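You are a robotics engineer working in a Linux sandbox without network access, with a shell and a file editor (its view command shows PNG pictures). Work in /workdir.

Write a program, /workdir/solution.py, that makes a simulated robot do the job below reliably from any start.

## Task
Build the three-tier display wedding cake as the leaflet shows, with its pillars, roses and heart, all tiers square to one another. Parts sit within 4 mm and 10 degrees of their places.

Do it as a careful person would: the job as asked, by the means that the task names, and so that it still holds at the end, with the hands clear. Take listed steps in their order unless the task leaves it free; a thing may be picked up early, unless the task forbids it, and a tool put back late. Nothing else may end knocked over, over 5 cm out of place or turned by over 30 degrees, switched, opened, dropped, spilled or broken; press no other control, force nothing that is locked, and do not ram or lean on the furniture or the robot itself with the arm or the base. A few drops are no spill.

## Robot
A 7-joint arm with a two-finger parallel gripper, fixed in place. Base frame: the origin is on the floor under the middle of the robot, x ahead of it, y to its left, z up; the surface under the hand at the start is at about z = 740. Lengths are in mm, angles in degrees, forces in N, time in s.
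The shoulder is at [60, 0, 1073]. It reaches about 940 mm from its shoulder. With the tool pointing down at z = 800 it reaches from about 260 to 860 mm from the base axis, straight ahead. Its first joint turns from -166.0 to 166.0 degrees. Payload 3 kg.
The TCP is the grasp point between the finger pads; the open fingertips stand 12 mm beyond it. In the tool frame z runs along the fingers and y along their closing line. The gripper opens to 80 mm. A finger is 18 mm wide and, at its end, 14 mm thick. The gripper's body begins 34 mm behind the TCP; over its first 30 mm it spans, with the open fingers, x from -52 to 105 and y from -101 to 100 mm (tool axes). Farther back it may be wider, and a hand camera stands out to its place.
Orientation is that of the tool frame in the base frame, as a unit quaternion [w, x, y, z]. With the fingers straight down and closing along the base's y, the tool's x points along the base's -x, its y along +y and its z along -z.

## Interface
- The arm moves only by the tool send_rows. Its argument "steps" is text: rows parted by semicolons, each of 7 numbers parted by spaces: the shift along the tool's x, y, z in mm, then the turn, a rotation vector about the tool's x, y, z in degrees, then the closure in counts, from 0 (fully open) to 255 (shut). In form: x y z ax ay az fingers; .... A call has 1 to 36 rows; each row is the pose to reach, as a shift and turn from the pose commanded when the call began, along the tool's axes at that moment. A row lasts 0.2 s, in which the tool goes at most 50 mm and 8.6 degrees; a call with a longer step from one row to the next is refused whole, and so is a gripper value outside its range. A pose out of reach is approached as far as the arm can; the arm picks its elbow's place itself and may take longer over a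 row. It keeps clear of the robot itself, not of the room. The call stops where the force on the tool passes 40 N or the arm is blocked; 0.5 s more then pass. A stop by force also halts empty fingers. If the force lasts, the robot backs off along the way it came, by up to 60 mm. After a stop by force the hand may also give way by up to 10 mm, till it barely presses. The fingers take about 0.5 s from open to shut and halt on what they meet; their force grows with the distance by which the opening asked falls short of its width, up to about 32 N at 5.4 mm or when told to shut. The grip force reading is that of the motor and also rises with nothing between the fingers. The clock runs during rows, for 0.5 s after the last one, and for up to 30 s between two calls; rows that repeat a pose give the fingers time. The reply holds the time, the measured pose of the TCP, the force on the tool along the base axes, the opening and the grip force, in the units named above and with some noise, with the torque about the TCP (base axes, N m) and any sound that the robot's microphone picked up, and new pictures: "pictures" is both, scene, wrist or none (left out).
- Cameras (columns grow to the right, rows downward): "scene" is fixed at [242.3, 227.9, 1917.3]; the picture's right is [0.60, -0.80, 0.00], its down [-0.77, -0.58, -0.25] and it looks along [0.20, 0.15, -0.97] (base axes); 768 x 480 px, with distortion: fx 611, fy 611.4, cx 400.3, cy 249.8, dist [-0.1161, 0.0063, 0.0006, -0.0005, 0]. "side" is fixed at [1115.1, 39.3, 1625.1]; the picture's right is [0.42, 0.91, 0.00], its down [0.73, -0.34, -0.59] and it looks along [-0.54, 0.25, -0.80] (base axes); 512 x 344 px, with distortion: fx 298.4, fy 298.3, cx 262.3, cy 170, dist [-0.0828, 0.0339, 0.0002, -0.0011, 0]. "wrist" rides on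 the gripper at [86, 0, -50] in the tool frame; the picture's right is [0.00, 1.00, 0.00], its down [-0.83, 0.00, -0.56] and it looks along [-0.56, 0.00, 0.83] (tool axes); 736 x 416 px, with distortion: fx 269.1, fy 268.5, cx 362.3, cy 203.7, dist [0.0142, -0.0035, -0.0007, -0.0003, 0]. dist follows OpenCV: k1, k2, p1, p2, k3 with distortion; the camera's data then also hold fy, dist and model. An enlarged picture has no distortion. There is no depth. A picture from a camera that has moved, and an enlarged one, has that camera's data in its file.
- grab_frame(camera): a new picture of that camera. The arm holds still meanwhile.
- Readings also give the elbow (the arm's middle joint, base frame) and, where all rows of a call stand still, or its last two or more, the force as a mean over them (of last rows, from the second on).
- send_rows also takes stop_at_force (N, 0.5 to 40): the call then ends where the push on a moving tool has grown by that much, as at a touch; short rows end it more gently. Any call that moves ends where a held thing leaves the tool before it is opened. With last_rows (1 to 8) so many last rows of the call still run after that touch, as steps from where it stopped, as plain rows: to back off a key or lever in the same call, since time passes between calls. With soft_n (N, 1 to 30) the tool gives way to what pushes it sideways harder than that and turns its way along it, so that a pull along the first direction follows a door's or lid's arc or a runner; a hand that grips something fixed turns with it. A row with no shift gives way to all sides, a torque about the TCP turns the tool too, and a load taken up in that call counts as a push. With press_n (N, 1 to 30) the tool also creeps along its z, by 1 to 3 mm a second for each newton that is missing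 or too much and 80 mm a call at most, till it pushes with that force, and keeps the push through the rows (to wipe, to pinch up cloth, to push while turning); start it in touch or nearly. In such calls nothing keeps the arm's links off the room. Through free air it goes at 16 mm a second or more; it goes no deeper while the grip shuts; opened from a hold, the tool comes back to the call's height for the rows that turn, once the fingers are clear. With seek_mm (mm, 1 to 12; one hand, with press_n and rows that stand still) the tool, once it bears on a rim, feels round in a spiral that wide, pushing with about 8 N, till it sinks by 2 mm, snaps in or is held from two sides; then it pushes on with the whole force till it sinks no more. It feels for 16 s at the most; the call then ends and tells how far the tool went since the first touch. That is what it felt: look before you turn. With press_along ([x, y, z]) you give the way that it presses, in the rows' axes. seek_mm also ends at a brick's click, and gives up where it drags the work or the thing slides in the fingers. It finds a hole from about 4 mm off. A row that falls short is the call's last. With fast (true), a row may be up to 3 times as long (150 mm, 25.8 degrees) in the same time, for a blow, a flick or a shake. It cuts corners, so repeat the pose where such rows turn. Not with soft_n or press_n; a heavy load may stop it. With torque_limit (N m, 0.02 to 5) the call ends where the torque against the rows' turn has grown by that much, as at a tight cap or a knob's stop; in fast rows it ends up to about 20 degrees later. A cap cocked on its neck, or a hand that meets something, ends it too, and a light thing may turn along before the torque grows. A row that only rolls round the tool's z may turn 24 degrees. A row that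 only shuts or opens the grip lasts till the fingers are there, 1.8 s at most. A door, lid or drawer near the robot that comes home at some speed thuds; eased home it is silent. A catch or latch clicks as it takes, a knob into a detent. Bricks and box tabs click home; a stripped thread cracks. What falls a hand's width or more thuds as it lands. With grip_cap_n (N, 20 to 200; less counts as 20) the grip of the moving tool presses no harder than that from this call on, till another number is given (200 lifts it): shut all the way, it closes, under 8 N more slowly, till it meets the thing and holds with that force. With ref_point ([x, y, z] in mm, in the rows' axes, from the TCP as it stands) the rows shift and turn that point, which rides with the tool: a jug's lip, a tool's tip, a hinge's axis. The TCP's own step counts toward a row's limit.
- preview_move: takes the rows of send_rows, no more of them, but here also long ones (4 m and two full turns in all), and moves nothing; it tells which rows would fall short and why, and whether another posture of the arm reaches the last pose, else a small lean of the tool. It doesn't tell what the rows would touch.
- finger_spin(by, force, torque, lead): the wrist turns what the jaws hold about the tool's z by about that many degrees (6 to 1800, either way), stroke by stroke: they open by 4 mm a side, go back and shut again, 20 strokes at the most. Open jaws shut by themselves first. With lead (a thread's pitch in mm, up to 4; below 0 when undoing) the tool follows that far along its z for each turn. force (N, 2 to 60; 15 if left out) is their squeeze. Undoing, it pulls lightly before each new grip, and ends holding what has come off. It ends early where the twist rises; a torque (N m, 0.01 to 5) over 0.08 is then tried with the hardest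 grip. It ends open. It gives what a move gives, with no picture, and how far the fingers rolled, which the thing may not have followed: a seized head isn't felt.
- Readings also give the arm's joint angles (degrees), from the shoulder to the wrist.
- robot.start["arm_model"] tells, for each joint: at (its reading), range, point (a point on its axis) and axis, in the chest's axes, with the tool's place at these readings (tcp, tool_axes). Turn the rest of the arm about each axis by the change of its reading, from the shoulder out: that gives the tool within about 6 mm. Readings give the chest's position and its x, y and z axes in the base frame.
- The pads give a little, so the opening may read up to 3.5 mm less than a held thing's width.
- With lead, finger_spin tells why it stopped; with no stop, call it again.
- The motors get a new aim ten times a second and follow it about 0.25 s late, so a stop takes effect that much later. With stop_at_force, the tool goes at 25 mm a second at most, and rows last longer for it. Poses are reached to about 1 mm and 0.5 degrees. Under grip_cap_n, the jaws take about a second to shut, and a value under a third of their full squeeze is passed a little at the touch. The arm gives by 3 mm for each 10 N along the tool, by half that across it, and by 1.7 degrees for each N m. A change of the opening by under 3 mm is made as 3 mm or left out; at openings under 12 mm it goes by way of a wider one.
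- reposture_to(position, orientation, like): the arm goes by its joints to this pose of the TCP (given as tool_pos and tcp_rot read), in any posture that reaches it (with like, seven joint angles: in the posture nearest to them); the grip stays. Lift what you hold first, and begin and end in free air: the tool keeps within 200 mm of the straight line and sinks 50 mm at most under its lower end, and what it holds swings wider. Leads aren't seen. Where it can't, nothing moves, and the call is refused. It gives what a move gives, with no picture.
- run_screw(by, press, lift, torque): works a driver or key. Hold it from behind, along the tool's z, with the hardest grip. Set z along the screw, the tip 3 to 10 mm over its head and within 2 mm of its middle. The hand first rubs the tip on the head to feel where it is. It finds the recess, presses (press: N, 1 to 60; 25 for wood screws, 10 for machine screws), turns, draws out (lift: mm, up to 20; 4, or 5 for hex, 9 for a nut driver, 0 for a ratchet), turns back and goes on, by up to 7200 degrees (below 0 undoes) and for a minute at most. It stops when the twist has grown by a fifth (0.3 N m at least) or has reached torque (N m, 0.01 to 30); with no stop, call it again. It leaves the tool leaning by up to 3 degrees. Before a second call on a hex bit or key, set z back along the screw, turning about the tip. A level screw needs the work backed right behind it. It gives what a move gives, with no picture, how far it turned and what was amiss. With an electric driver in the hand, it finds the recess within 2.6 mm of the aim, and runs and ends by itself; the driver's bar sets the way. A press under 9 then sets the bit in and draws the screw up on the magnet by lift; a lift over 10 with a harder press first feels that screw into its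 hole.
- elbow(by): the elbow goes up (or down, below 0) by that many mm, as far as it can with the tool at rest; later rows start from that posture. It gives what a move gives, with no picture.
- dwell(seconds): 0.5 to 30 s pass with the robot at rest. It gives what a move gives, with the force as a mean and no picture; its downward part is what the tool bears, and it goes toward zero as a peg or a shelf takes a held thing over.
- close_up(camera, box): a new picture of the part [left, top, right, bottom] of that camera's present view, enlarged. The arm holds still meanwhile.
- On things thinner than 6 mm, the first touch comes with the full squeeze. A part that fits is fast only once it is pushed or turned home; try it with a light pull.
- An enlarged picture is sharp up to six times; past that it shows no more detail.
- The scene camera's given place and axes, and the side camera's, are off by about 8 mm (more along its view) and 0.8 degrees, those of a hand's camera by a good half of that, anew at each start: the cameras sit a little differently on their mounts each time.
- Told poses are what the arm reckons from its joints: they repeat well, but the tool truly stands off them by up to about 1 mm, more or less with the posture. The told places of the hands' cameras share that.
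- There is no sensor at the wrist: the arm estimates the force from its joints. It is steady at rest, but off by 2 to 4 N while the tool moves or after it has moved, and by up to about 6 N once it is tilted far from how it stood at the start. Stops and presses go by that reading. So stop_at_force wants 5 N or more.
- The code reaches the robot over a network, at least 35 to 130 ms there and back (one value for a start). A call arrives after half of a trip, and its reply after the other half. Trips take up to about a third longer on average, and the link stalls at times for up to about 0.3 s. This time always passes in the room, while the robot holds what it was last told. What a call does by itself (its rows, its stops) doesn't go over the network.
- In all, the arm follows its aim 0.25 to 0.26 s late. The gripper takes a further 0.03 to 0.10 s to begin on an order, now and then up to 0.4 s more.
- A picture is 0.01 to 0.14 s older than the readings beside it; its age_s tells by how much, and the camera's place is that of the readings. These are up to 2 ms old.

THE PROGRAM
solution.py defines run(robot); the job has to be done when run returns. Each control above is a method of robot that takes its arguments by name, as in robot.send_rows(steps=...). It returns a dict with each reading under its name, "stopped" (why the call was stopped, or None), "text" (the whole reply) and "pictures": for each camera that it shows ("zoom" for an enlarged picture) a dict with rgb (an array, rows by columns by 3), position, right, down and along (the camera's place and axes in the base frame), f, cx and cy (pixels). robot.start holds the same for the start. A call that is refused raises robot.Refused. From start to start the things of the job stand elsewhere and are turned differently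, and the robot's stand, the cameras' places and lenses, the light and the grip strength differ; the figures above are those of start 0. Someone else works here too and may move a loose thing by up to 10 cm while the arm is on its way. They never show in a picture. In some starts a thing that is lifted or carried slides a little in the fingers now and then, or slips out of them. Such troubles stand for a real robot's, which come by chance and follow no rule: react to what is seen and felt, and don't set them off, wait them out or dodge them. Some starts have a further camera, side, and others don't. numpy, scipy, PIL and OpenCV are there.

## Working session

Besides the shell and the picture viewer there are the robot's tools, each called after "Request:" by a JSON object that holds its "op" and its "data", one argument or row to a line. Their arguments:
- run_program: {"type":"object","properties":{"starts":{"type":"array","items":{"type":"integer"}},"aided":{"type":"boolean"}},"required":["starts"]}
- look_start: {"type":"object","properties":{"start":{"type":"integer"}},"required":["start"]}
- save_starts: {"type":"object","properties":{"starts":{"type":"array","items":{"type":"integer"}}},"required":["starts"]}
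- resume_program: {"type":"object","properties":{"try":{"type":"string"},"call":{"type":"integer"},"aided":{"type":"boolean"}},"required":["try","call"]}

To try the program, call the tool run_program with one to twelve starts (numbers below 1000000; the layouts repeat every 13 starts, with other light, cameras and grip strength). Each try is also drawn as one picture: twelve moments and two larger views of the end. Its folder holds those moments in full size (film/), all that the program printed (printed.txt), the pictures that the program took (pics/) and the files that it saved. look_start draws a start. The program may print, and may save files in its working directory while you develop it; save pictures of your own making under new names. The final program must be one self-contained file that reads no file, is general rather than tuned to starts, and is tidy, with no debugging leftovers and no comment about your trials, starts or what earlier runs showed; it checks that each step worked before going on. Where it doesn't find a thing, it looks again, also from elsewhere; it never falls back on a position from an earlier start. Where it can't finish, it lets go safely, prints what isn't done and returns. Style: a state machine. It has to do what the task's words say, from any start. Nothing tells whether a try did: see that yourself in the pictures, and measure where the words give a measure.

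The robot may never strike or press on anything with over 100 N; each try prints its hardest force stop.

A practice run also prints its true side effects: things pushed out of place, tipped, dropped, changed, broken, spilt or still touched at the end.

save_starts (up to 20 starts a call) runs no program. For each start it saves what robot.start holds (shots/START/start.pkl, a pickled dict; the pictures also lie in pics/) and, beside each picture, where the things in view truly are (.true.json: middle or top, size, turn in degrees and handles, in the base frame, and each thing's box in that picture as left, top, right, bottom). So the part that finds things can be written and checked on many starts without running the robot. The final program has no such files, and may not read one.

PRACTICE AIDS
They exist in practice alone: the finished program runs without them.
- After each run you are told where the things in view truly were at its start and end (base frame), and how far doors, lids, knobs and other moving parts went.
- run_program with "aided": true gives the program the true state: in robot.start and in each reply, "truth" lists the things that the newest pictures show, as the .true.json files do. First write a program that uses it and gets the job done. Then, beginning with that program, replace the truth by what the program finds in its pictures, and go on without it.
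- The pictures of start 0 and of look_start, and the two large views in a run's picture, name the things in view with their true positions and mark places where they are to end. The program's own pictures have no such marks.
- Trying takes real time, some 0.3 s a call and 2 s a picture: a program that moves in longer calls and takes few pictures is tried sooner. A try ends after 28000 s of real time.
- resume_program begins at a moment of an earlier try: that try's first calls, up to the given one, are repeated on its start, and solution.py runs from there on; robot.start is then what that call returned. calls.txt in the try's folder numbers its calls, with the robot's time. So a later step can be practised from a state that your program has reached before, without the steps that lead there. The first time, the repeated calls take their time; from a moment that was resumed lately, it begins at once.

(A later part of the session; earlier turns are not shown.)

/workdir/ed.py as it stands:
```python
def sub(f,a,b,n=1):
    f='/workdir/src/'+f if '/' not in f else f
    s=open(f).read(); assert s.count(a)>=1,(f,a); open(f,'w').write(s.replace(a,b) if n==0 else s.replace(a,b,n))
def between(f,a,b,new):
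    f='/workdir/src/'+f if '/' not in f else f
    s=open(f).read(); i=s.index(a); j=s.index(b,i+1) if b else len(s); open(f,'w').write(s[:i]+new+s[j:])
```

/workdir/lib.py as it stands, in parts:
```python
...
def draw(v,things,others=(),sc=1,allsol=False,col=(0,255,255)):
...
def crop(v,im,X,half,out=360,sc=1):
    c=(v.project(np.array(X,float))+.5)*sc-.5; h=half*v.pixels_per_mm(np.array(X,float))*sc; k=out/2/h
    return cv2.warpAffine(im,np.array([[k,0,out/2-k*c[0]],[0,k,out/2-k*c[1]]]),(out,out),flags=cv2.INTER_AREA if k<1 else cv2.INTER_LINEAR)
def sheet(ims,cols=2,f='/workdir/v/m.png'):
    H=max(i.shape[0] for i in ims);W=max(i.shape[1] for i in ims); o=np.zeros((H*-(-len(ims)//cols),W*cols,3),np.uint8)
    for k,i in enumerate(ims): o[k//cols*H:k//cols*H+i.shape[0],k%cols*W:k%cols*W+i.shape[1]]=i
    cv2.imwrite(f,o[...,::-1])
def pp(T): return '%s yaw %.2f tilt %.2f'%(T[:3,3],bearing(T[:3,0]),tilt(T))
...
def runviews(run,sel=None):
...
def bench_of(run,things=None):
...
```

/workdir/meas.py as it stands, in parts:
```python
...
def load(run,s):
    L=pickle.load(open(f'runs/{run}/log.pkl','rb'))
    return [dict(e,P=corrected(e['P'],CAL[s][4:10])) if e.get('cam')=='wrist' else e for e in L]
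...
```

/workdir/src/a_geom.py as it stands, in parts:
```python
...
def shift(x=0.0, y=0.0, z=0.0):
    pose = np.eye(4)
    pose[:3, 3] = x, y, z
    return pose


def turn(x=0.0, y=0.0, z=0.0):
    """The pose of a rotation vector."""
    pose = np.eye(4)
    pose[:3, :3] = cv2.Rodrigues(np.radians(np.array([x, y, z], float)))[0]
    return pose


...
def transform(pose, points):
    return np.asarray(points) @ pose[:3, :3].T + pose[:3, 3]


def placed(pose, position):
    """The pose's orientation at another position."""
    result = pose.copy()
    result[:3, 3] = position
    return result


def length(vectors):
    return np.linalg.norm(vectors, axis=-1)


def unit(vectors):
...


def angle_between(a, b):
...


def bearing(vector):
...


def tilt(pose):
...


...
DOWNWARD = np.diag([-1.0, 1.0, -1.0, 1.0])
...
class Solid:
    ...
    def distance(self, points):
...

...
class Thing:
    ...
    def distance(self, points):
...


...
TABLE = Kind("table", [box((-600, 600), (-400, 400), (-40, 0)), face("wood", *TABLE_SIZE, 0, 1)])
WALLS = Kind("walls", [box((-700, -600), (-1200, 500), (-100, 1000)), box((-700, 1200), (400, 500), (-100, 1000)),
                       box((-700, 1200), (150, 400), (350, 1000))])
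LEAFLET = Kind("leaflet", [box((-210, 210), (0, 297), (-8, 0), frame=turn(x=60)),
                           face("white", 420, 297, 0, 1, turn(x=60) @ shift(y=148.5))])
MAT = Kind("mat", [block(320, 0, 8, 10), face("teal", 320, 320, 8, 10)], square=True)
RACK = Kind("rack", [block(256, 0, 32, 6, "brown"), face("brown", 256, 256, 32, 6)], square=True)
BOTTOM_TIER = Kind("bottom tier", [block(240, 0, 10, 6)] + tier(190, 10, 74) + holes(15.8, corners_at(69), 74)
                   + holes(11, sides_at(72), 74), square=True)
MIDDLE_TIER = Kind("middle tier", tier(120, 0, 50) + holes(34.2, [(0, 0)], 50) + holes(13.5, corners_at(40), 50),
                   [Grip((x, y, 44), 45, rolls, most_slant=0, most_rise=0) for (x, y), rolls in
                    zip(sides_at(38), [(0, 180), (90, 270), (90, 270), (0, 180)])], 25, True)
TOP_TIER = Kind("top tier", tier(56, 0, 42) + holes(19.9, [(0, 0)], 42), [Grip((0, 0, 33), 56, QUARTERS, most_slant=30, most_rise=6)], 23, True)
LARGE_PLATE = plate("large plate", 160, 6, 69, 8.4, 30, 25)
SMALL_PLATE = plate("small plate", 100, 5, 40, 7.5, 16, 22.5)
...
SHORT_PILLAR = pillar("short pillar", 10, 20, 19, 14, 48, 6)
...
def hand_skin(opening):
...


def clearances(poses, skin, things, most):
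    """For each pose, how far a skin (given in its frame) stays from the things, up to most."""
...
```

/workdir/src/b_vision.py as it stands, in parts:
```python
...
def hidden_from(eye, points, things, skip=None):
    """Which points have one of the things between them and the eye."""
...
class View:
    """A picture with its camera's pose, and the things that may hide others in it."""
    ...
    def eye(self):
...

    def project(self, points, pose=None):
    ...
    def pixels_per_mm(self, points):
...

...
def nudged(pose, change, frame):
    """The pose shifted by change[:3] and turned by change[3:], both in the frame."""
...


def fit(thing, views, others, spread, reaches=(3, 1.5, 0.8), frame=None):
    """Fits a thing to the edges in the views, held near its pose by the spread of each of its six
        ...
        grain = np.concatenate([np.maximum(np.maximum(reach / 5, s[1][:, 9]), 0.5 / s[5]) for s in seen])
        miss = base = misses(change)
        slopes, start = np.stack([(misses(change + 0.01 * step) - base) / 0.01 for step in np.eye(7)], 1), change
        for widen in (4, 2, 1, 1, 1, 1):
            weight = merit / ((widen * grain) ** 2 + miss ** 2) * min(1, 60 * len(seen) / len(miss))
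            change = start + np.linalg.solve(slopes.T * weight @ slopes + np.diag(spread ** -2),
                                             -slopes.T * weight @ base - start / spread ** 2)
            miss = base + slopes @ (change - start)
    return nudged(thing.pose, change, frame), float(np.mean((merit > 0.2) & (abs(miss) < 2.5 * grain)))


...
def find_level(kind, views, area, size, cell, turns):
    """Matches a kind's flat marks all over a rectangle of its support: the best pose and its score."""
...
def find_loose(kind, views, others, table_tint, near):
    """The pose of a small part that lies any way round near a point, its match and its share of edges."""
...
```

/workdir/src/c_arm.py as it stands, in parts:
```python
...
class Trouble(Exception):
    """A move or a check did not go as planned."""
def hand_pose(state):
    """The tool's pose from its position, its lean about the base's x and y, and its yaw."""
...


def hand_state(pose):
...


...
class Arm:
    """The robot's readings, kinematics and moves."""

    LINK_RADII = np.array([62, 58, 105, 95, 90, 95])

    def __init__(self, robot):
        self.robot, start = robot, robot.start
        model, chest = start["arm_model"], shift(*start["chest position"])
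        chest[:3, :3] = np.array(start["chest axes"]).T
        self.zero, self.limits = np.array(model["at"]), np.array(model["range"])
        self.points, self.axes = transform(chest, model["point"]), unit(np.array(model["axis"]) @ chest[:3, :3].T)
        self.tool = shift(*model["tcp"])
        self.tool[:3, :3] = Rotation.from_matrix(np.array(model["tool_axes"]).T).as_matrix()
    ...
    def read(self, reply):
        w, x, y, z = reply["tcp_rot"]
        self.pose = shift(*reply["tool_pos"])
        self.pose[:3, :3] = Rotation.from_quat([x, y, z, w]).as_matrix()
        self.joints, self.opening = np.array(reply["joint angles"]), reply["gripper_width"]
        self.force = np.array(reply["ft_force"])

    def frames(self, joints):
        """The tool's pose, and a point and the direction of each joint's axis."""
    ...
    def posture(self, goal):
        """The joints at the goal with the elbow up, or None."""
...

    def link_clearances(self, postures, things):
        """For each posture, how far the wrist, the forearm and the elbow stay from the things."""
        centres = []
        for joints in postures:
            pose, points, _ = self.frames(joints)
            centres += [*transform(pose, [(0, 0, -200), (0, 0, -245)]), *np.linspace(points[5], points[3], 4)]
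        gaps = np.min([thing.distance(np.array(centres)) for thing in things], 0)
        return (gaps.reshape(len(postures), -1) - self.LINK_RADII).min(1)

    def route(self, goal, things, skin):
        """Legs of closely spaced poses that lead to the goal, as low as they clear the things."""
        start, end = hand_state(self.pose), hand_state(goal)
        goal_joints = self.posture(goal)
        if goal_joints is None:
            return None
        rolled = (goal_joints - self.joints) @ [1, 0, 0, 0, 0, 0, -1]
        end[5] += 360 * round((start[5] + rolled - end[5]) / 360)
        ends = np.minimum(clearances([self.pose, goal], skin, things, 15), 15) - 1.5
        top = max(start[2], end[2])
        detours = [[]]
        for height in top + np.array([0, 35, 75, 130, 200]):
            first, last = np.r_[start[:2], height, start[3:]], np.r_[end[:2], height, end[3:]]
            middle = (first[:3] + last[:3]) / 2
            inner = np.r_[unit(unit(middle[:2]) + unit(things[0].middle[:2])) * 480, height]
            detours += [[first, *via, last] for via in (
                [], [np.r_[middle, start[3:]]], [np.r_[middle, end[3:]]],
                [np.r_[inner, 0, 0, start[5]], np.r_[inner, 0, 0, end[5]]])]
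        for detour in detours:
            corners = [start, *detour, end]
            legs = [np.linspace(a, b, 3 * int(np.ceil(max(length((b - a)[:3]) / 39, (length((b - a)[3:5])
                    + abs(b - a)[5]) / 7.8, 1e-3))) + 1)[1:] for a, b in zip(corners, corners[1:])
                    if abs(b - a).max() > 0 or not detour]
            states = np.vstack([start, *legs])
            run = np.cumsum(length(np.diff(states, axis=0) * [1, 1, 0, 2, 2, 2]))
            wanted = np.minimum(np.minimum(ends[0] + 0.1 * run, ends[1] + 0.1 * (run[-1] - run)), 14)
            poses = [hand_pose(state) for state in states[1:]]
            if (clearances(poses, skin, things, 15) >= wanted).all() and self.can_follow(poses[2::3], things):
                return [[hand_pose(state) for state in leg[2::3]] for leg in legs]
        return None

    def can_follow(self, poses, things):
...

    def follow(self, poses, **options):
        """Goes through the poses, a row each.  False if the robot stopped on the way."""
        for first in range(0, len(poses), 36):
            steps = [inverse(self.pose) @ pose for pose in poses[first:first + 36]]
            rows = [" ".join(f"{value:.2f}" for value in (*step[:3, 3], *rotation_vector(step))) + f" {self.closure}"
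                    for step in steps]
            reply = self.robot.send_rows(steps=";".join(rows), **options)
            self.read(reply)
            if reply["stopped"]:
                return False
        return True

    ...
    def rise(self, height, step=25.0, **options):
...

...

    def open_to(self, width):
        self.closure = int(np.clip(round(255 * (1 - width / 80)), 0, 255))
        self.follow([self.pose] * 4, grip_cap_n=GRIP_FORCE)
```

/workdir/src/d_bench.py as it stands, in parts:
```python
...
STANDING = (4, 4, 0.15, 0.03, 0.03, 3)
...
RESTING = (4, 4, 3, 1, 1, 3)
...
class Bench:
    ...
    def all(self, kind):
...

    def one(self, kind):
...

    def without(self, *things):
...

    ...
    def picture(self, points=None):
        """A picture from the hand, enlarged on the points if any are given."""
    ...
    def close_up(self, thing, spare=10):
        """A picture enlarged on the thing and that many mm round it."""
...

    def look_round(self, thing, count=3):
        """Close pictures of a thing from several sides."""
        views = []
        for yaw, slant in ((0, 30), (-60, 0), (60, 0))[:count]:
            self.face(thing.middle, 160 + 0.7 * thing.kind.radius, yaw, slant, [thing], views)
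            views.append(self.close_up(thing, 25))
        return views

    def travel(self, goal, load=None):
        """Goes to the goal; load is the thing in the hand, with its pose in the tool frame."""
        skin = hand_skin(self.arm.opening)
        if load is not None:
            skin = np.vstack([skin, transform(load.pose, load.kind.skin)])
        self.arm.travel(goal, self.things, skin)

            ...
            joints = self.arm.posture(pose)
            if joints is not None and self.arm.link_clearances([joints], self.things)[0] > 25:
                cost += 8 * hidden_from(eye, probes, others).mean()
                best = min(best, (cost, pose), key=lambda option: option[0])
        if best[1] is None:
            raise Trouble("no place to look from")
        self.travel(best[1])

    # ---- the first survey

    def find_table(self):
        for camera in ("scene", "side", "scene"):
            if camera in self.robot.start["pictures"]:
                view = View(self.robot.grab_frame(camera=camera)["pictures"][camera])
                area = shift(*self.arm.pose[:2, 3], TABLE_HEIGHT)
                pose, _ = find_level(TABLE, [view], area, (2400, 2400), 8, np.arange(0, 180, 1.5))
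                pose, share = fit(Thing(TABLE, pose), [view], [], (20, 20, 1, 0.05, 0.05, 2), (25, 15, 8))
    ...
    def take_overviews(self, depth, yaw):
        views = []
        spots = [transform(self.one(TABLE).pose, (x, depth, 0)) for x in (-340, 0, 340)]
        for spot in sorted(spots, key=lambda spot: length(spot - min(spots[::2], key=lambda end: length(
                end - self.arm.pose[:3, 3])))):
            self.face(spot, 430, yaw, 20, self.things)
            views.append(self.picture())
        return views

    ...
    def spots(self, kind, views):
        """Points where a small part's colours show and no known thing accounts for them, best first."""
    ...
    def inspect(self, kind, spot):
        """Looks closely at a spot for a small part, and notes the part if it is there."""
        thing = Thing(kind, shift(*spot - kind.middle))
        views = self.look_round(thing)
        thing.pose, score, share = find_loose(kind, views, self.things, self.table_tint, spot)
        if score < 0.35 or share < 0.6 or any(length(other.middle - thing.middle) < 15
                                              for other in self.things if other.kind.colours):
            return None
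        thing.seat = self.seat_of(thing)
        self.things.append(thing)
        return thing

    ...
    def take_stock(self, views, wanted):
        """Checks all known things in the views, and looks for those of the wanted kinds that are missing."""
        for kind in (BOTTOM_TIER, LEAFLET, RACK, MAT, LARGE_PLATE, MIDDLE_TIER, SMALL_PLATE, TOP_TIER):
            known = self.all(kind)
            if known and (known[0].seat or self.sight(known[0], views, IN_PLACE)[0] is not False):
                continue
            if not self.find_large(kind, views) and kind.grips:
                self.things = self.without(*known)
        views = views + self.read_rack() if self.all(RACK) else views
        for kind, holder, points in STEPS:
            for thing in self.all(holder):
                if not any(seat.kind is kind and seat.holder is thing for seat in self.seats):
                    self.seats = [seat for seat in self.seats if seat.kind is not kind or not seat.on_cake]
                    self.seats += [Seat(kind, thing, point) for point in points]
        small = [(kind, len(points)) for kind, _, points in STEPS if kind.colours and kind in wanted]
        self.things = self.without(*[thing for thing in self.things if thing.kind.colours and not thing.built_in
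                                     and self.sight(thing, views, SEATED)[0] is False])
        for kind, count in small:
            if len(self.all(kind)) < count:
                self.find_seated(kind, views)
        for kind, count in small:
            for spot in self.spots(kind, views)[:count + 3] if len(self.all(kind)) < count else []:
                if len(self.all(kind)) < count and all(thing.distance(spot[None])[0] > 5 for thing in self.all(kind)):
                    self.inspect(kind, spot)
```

View /workdir/v/m.png

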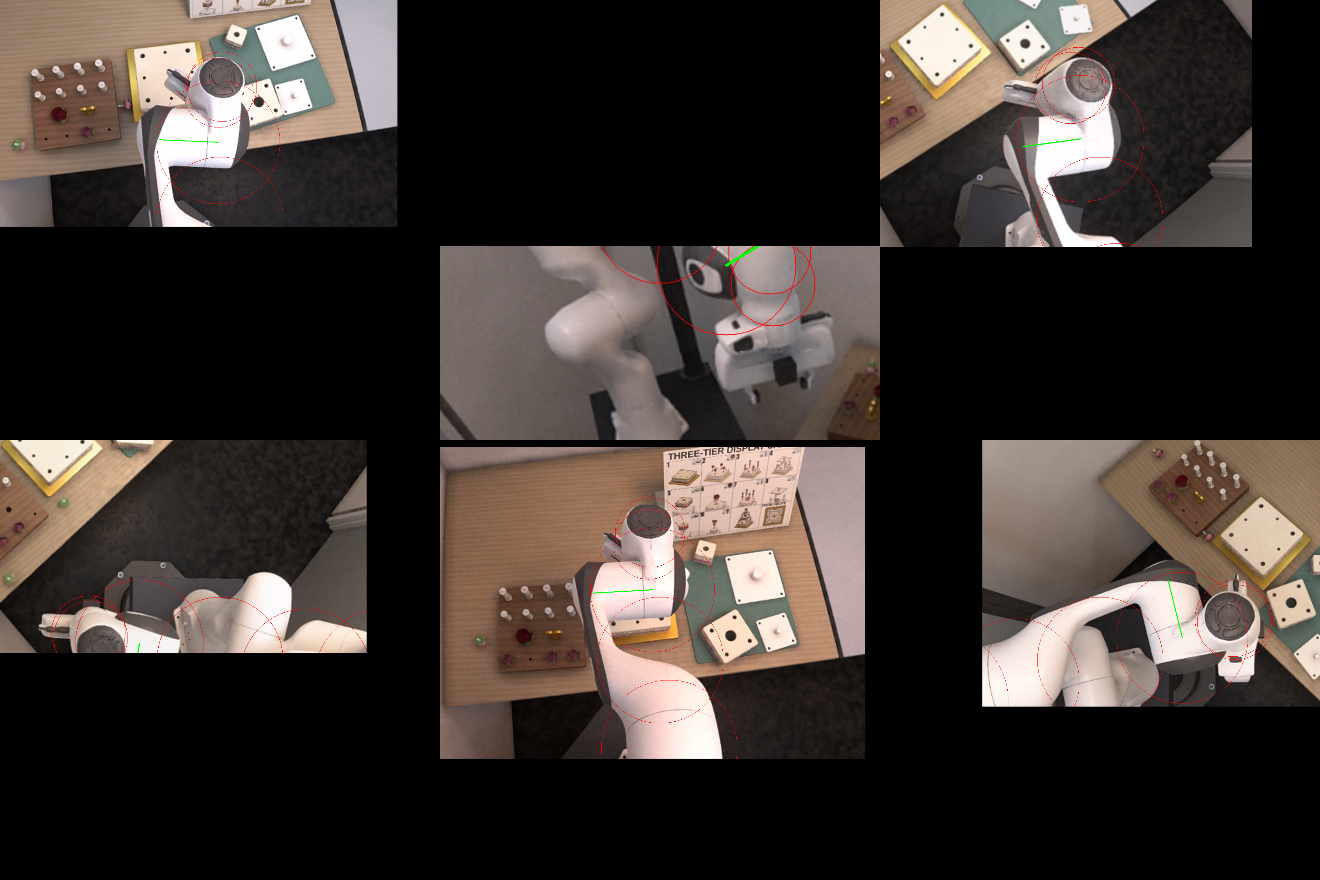

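```bash
cd /workdir; cat > t.py <<'E'
from lib import *
S=np.array([(0,0,60),(0,80,58),(65,95,42),(130,85,44),(190,45,56),(260,0,64),(340,0,80)])
def cent(a,j):
    pose,points,axes=a.frames(np.array(j))
    return np.vstack([transform(pose, [(0, 0, -200), (0, 0, -245)]),points[5]-S[:,:1]*axes[4]+S[:,1:2]*axes[5]]),np.r_[62,58,S[:,2]]
out=[]
for n,cam in ((0,'scene'),(2,'scene'),(5,'scene'),(7,'scene'),(0,'side'),(3,'side'),(6,'side'),(8,'side'),(9,'side'),(10,'side'),(11,'side')):
    class R: start=pickle.load(open(f'shots/{n}/start.pkl','rb'))
    if cam not in R.start['pictures']: continue
    a=Arm(R); v=View(R.start['pictures'][cam]); im=cv2.resize(v.rgb,None,fx=2,fy=2)
    C,RR=cent(a,a.joints)
    for c,r in zip(C,RR): cv2.circle(im,tuple(np.int32(2*v.project(c))),int(2*r*v.pixels_per_mm(c)),(255,0,0),2)
    out.append(crop(v,im,C[4],260,400,2))
sheet(out[:6],3)
b=bench_of('013_start2'); t=b.one(TOP_TIER); arm=b.arm
def solve(j,goal,sw):
    for _ in range(60):
        pose, points, axes = arm.frames(j)
        error = np.r_[(goal - pose)[:3, 3] / 300, cv2.Rodrigues(goal[:3, :3] @ pose[:3, :3].T)[0][:, 0]]
        slopes = np.vstack([np.cross(axes, pose[:3, 3] - points).T / 300, axes.T])
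        undo = slopes.T @ np.linalg.inv(slopes @ slopes.T + 1e-4 * np.eye(6))
        wish = (sw-j[2]) * np.eye(7)[2]
        step = np.degrees(undo @ error) + wish - undo @ slopes @ wish
        j = j + step * min(1, 20 / abs(step).max())
    return j
for sl in (15,20,25,30):
    g=t.pose@shift(0,0,33)@turn(z=90)@DOWNWARD@turn(y=-sl)
    for sw in (-40,-20,0,20,40,60):
        j=solve(np.array([25,50,0,60,0,60,0.]),g,sw); C,RR=cent(arm,j)
        D=np.array([t.distance(C) for t in b.things]).min(0)-RR; print(sl,sw,j.round(0),D.min().round(1),D.argmin())
E
python3 t.py
```

```text
15 -40 [ 42.  83. -40.  40.  53.  54. -33.] -34.5 4
15 -20 [ 35.  78. -20.  42.  30.  49. -28.] -32.7 4
15 0 [ 26.  76.   0.  43.   6.  47. -21.] -30.3 4
15 20 [ 17.  78.  20.  42. -18.  47. -14.] -22.5 4
15 40 [ 10.  83.  40.  40. -42.  52.  -8.] -13.5 4
15 60 [  6.  89.  60.  39. -64.  57.  -4.] -6.1 4
20 -40 [ 45.  80. -40.  49.  60.  47. -40.] -32.1 4
20 -20 [ 37.  74. -20.  51.  36.  40. -34.] -31.4 4
20 0 [ 26.  72.   0.  53.  10.  36. -25.] -33.1 4
20 20 [ 15.  74.  20.  53. -18.  37. -14.] -22.5 4
20 40 [  6.  80.  40.  51. -44.  42.  -5.] -4.9 4
20 60 [ -0.  88.  60.  49. -68.  49.   0.] 2.3 3
25 -40 [ 48.  78. -40.  55.  67.  41. -47.] -30.3 4
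25 -20 [ 38.  72. -20.  57.  44.  33. -41.] -30.3 4
25 0 [ 27.  70.   0.  59.  16.  28. -30.] -36.3 4
25 20 [ 14.  72.  20.  59. -16.  28. -14.] -22.4 4
25 40 [  3.  78.  40.  57. -46.  34.  -3.] -7.3 3
25 60 [ -4.  88.  60.  55. -71.  42.   3.] -3.3 3
30 -40 [ 49.  77. -40.  59.  76.  36. -54.] -27.8 4
30 -20 [ 39.  71. -20.  60.  53.  28. -49.] -27.5 4
30 0 [ 27.  69.   0.  63.  24.  21. -37.] -37.1 4
30 20 [ 13.  71.  20.  64. -14.  20. -16.] -23.4 3
30 40 [  1.  78.  40.  61. -49.  26.  -1.] -17.3 3
30 60 [ -7.  88.  60.  59. -75.  36.   6.] -12.4 3
```

View /workdir/v/m.png

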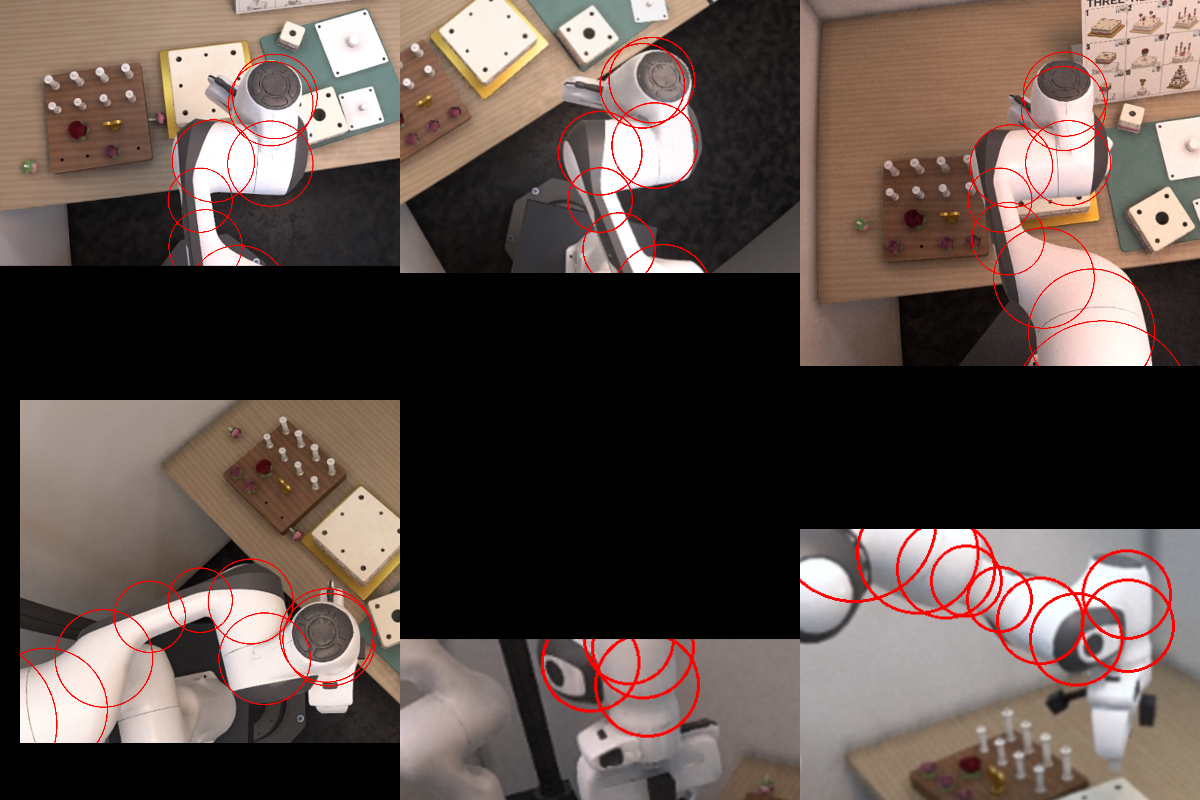

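```bash
cd /workdir; cat > t.py <<'E'
from lib import *
ims=[]
for run in sorted(os.path.basename(d) for d in glob.glob('runs/011_*')+glob.glob('runs/012_*')+glob.glob('runs/013_*')):
    V,LOG=runviews(run,range(0,13))
    if len(V)<12: print(run,'short',len(V)); continue
    views=V[:3]+V[8:11]; th=V[11].things; table=th[0].pose
    pose,score=find_level(MAT,views,table,(1200,720),2.5,np.arange(-45,45,3))
    oth=[t for t in th if t.kind in (TABLE,WALLS,BOTTOM_TIER,LEAFLET,RACK)]
    p,s=fit(Thing(MAT,pose),views,oth,STANDING,(6,3,1.5)); q,s2=fit(Thing(MAT,pose),views,[t for t in th if t.kind is not MAT],RESTING,(6,3,1.5))
    print(run,'%.2f %.2f %.2f'%(score,s,s2),pp(p),(q-p)[:3,3],'%.1f'%tilt(q))
    if run=='013_start1':
        for v in (views[0],views[3]): ims.append(crop(v,draw(v,[Thing(MAT,p)],oth,2),p[:3,3],260,640,2))
sheet(ims,2)
E
python3 t.py
```

```text
011_start0 0.59 0.61 0.83 [722.42 153.31 740.25] yaw -34.94 tilt 0.03 [-0.32  0.02 -0.56] 1.3
011_start1 0.59 0.58 0.78 [694.45  77.37 739.94] yaw -42.38 tilt 0.04 [0.02 0.54 1.74] 1.7
011_start10 short 8
011_start11 0.54 0.51 0.81 [707.   153.95 740.53] yaw -45.47 tilt 0.04 [-1.58 -1.32  0.38] 1.2
011_start12 0.55 0.61 0.82 [696.84 149.91 741.42] yaw -45.10 tilt 0.03 [-0.52 -0.11 -0.78] 1.3
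011_start2 0.42 0.44 0.66 [750.64 151.96 740.94] yaw -43.32 tilt 0.04 [ 0.37 -0.1   1.75] 1.4
011_start4 0.45 0.44 0.66 [763.38 228.04 740.78] yaw -45.02 tilt 0.04 [-2.29 -2.4   2.2 ] 1.4
011_start5 0.55 0.61 0.79 [611.1   80.9  740.14] yaw -42.98 tilt 0.03 [-0.29  0.11  0.17] 0.9
011_start6 0.47 0.45 0.61 [557.62 194.17 740.27] yaw -51.04 tilt 0.02 [ 0.35 -0.13  0.26] 0.4
011_start7 0.46 0.39 0.60 [656.86 190.98 740.55] yaw -44.59 tilt 0.01 [-0.69  0.01  1.85] 1.3
011_start8 0.55 0.61 0.81 [642.81  81.89 739.94] yaw -49.59 tilt 0.04 [-0.41  0.34 -0.6 ] 1.0
011_start9 0.39 0.36 0.69 [586.88 124.14 740.47] yaw -44.14 tilt 0.01 [-0.17  0.2  -1.36] 1.0
012_start3 0.45 0.43 0.76 [550.04 231.73 740.26] yaw -43.46 tilt 0.02 [0.28 0.83 0.5 ] 1.2
013_start0 0.59 0.62 0.83 [722.37 152.8  740.8 ] yaw -35.16 tilt 0.04 [-0.41 -0.01 -0.48] 1.4
013_start1 0.52 0.38 0.64 [698.56  75.97 740.59] yaw -42.06 tilt 0.02 [-3.06  1.25  2.51] 2.0
013_start2 0.43 0.44 0.70 [750.84 151.96 741.12] yaw -43.29 tilt 0.03 [ 0.4  -0.02  1.95] 1.4
013_start4 0.45 0.46 0.64 [763.16 228.22 741.04] yaw -45.08 tilt 0.04 [-2.11 -2.56  2.25] 1.5
```

View /workdir/v/m.png

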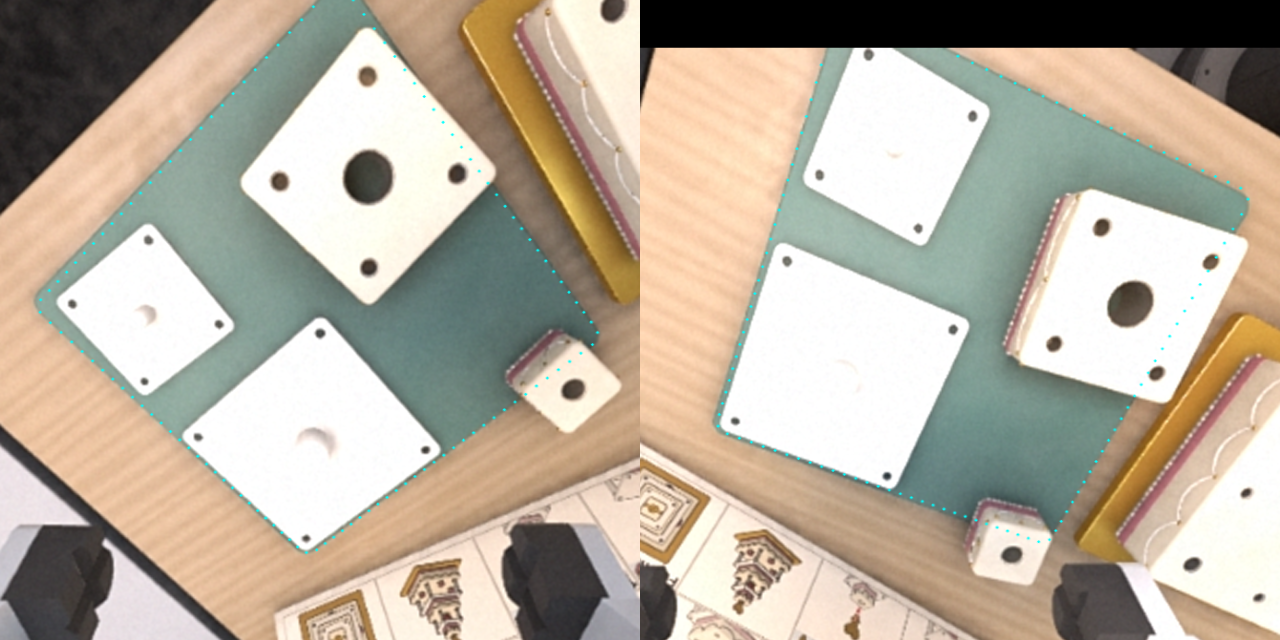

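```bash
cd /workdir; cat > t.py <<'E'
from ed import *
f='c_arm.py'
sub(f,'''    LINK_RADII = np.array([62, 58, 105, 95, 90, 95])
''','''    # Balls that cover the forearm: how far back from the wrist, how far to its side, and the radius.
    FOREARM = np.array([(0, 0, 60), (0, 80, 58), (65, 95, 42), (130, 85, 44), (190, 45, 56), (260, 0, 64), (340, 0, 85)])
''')
between(f,'    def link_clearances','    def follow','''    def link_clearances(self, postures, things):
        """For each posture, how far the wrist, the forearm and the elbow stay from the things."""
        centres = []
        for joints in postures:
            pose, points, axes = self.frames(joints)
            centres += [*transform(pose, [(0, 0, -200), (0, 0, -245)]),
                        *points[5] + self.FOREARM[:, :2] @ [-axes[4], axes[5]]]
        gaps = np.min([thing.distance(np.array(centres)) for thing in things], 0)
        return (gaps.reshape(len(postures), -1) - [62, 58, *self.FOREARM[:, 2]]).min(1)

    @staticmethod
    def detours(start, end, middle_of_table):
        """Corners for the way between two states of the hand: first low and plain ones, then any."""
        yield []
        top = max(start[2], end[2])
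        for height in top + np.array([0, 35, 75, 130, 200]):
            first, last = np.r_[start[:2], height, start[3:]], np.r_[end[:2], height, end[3:]]
            middle = (first[:3] + last[:3]) / 2
            inner = np.r_[unit(unit(middle[:2]) + unit(middle_of_table[:2])) * 500, height]
            for via in ([], [np.r_[middle, start[3:]]], [np.r_[middle, end[3:]]],
                        [np.r_[inner, 0, 0, start[5]], np.r_[inner, 0, 0, end[5]]]):
                yield [first, *via, last]
        draw = np.random.default_rng(0).uniform
        for extra in range(60):
            height = top + draw(0, 60 + 4 * extra)
            first, last = (np.r_[state[:2], draw(state[2], min(height, state[2] + 200)), state[3:]] for state in (start, end))
            yield [first, *(np.r_[unit(state[:2]) * draw(430, max(430, length(state[:2]))), height,
                                  state[3:5] * draw(), state[5]] for state in (start, end)), last]

    def route(self, goal, things, skin):
        """Legs of closely spaced poses that lead to the goal clear of the things; or None."""
        start, end = hand_state(self.pose), hand_state(goal)
        goal_joints = self.posture(goal)
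        if goal_joints is None:
            return None
        rolled = (goal_joints - self.posture_near()) @ [1, 0, 0, 0, 0, 0, -1]
        end[5] += 360 * round((start[5] + rolled - end[5]) / 360)
        ends = clearances([self.pose, goal], skin, things, 15) - 1.5
        for detour in self.detours(start, end, things[0].middle):
            corners = [start, *detour, end]
            legs = [np.linspace(a, b, 3 * int(np.ceil(max(length((b - a)[:3]) / 39, (length((b - a)[3:5])
                    + abs(b - a)[5]) / 7.8, 1e-3))) + 1)[1:] for a, b in zip(corners, corners[1:])
                    if abs(b - a).max() > 0 or not detour]
            states = np.vstack([start, *legs])
            run = np.cumsum(length(np.diff(states, axis=0) * [1, 1, 0, 2, 2, 2]))
            wanted = np.minimum(np.minimum(ends[0] + 0.1 * run, ends[1] + 0.1 * (run[-1] - run)), 14)
            poses = [hand_pose(state) for state in states[1:]]
            if (clearances(poses, skin, things, 15) >= wanted).all() and self.can_follow(poses[2::3], goal_joints, things):
                return [[hand_pose(state) for state in leg[2::3]] for leg in legs]
        return None

    def can_follow(self, poses, goal_joints, things):
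        """Whether the arm gets through the poses with its links clear and its wrist not turned over."""
        postures = [self.joints]
        for pose in poses:
            postures.append(self.solve(postures[-1], pose, 6, 3))
            if postures[-1] is None:
                return False
        gaps = self.link_clearances(postures, things)
        return gaps.min() >= min(12, gaps[0] - 3) and abs(postures[-1] - goal_joints)[4] < 80

''')
sub(f,'self.posture_near()','self.joints')
between(f,'    def travel','    def open_to','''    def unwind(self, things, skin):
        """Rises into free air and takes the usual posture there."""
        for _ in range(6):
            joints = self.posture(hand_pose(hand_state(self.pose) * (1, 1, 1, 0, 0, 1)))
            if joints is None or abs(joints - self.joints).max() < 30:
                return
            postures = np.linspace(self.joints, joints, 20)
            poses = [self.frames(posture)[0] for posture in postures]
            if min(*clearances(poses, skin, things, 70), *self.link_clearances(postures, things)) >= 70:
                x, y, z, w = Rotation.from_matrix(poses[-1][:3, :3]).as_quat().tolist()
                self.read(self.robot.reposture_to(position=poses[-1][:3, 3].tolist(), orientation=[w, x, y, z],
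                                                  like=joints.tolist()))
                return
            self.rise(45, 8, stop_at_force=15)

    def travel(self, goal, things, skin):
        """Goes to the goal round the things.  False if there is no way."""
        usual = self.posture(self.pose)
        if abs(self.joints[2]) > 15 and usual is not None and self.link_clearances([usual], things)[0] > 20:
            self.read(self.robot.elbow(by=200))
        legs = self.route(goal, things, skin)
        if legs is None:
            self.unwind(things, skin)
            legs = self.route(goal, things, skin)
        if legs and not self.follow([pose for leg in legs for pose in leg + leg[-1:]] + [goal]):
            raise Trouble("the arm was stopped on its way")
        return legs is not None

''')
f='b_vision.py'
sub(f,'''    return nudged(thing.pose, change, frame), float(np.mean((merit > 0.2) & (abs(miss) < 2.5 * grain)))''',
'''    worth = np.concatenate([np.where(s[1][:, 9] > 0, 0.4, 1) for s in seen])
    return nudged(thing.pose, change, frame), float(np.average((merit > 0.2) & (abs(miss) < 2.5 * grain), weights=worth))''')
f='d_bench.py'
between(f,'    def look_round','    # ---- the first survey','''    def look_round(self, thing):
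        """Close pictures of a thing from several sides."""
        views = []
        for yaw, slant in ((0, 30), (-60, 0), (60, 0)):
            if self.face(thing.middle, 160 + 0.7 * thing.kind.radius, yaw, slant, [thing], views):
                views.append(self.close_up(thing, 25))
        return views

    def travel(self, goal, load=None):
        """Goes to the goal, if there is a way; load is the held thing, with its pose in the tool frame."""
        skin = hand_skin(self.arm.opening)
        if load is not None:
            skin = np.vstack([skin, transform(load.pose, load.kind.skin)])
        return self.arm.travel(goal, self.things, skin)

    def face(self, target, distance, yaw=0, slant=25, ignore=(), taken=()):
        """Points the camera at the target, as near to the yaw (from straight out) and the slant as
        reach, room and a clear sight allow, and from another side than the views taken.  False if it can't."""
        options = []
        for option_yaw, option_slant, extra in product(range(-90, 181, 30), (-15, 0, 15, 30), (0, 70, 160)):
            pose = turn(z=bearing(target) + option_yaw) @ DOWNWARD @ turn(y=option_slant)
            camera = pose @ self.mount
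            eye = target - camera[:3, 2] * (distance + extra)
            alike = sum(angle_between(eye - target, view.eye - target) < 22 for view in taken)
            options.append((abs(option_yaw - yaw) / 45 + abs(option_slant - slant) / 15 + extra / 50 + 4 * alike,
                            placed(pose, eye - camera[:3, 3]), eye))
        gaps = clearances([option[1] for option in options], hand_skin(80), self.things, 30)
        options = sorted((option for option, gap in zip(options, gaps) if gap > 25), key=lambda option: option[0])
        probes, best = target + np.vstack([np.eye(3), -np.eye(3)[:2]]) * 10, []
        for cost, pose, eye in options:
            if len(best) == 3 and cost >= best[-1][0]:
                break
            joints = self.arm.posture(pose)
            if joints is not None and self.arm.link_clearances([joints], self.things)[0] > 30:
                cost += 8 * hidden_from(eye, probes, self.without(*ignore)).mean() + max(50 - joints[3], 20 - joints[5], 0) / 10
                best = sorted([*best, (cost, pose)], key=lambda option: option[0])[:3]
        return any(self.travel(pose) for _, pose in best)

''')
sub(f,'''            self.face(spot, 430, yaw, 20, self.things)
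            views.append(self.picture())
''','''            if self.face(spot, 430, yaw, 20, self.things):
                views.append(self.picture())
''')
sub(f,'''        views = self.look_round(thing)
        thing.pose, score, share = find_loose(''','''        views = self.look_round(thing)
        if len(views) < 2:
            return None
        thing.pose, score, share = find_loose(''')
sub(f,'''        views = self.look_round(thing)
        if not thing.kind.colours:''','''        views = self.look_round(thing)
        if not (thing.kind.colours and views):''')
sub(f,'(BOTTOM_TIER, LEAFLET, RACK, MAT, LARGE_PLATE, MIDDLE_TIER, SMALL_PLATE, TOP_TIER)','(BOTTOM_TIER, LEAFLET, RACK, LARGE_PLATE, MIDDLE_TIER, SMALL_PLATE, TOP_TIER, MAT)')
E
python3 t.py; cat > t.py <<'E'
from lib import *
run='013_start4'
b=bench_of(run); V,LOG=runviews(run,range(185,248))
sv=[v for v in V if v.tag=='survey']
ims=[]
import lib
for a in (185,194,209):
    views=[v for v in V if a<=v.index<a+9]
    print(b.spots(SHORT_PILLAR,views))
for t in b.things: print(t.kind.name,pp(t.pose))
sheet([cv2.resize(draw(v,b.things[2:],b.things),None,fx=.8,fy=.8,interpolation=cv2.INTER_AREA) for v in V[:6]],2)
E
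python3 t.py
```

```text
[array([882.27, 641.53, 766.15]), array([674.58,  84.78, 783.05]), array([705.79, 127.14, 774.18]), array([913.42, 661.26, 766.16]), array([955.87, 669.65, 751.17]), array([972.79, 646.99, 751.17]), array([692.19, 378.9 , 801.38]), array([471.53, 356.75, 751.02])]
[array([709.14, 367.54, 801.38]), array([674.58,  84.78, 766.05]), array([890.76, 644.34, 766.15]), array([468.7 , 359.58, 751.02]), array([705.79, 127.14, 774.18]), array([868.1 , 627.41, 766.14]), array([955.88, 675.31, 751.17]), array([927.58, 669.71, 766.16])]
[array([709.14, 367.54, 801.38]), array([677.43,  93.26, 774.18]), array([964.35, 666.8 , 751.17]), array([468.7 , 359.58, 751.02]), array([705.79, 127.14, 774.18]), array([896.42, 644.32, 766.15]), array([660.51, 115.92, 774.18]), array([ 873.75,  627.4 , 1023.72])]
table [672.83 579.76 741.09] yaw -45.12 tilt 0.02
walls [672.83 579.76 741.09] yaw -45.12 tilt 0.02
bottom tier [562.59 481.93 741.16] yaw -44.90 tilt 0.15
leaflet [930.65 411.69 741.41] yaw -56.66 tilt 0.02
rack [340.14 657.82 738.84] yaw -45.11 tilt 0.12
mat [763.16 228.22 741.04] yaw -45.08 tilt 0.04
small plate [729.52  66.41 749.13] yaw -43.11 tilt 0.54
top tier [722.14 396.69 749.05] yaw -34.08 tilt 0.74
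heart [221.14 786.86 754.58] yaw -153.41 tilt 101.84
small rose [512.07 533.45 814.43] yaw -60.10 tilt 0.30
small rose [613.44 533.74 813.77] yaw -60.19 tilt 0.62
small rose [613.94 431.06 814.24] yaw -89.94 tilt 0.25
small rose [510.62 432.36 814.91] yaw -60.54 tilt 0.28
long pillar [562.98 579.28 815.1 ] yaw -119.64 tilt 0.49
long pillar [464.94 482.65 815.33] yaw -105.87 tilt 0.27
long pillar [562.27 385.33 815.39] yaw -105.98 tilt 0.64
long pillar [660.17 482.54 815.25] yaw -119.58 tilt 0.37
large plate [563.19 482.34 877.06] yaw -45.46 tilt 0.10
middle tier [561.88 481.01 882.84] yaw -45.11 tilt 0.15
large rose [562.43 480.58 933.69] yaw -105.21 tilt 0.47
short pillar [562.26 537.79 931.86] yaw -105.62 tilt 0.49
short pillar [505.36 481.75 931.91] yaw -105.31 tilt 0.31
short pillar [618.67 481.48 931.99] yaw -105.82 tilt 0.49
```

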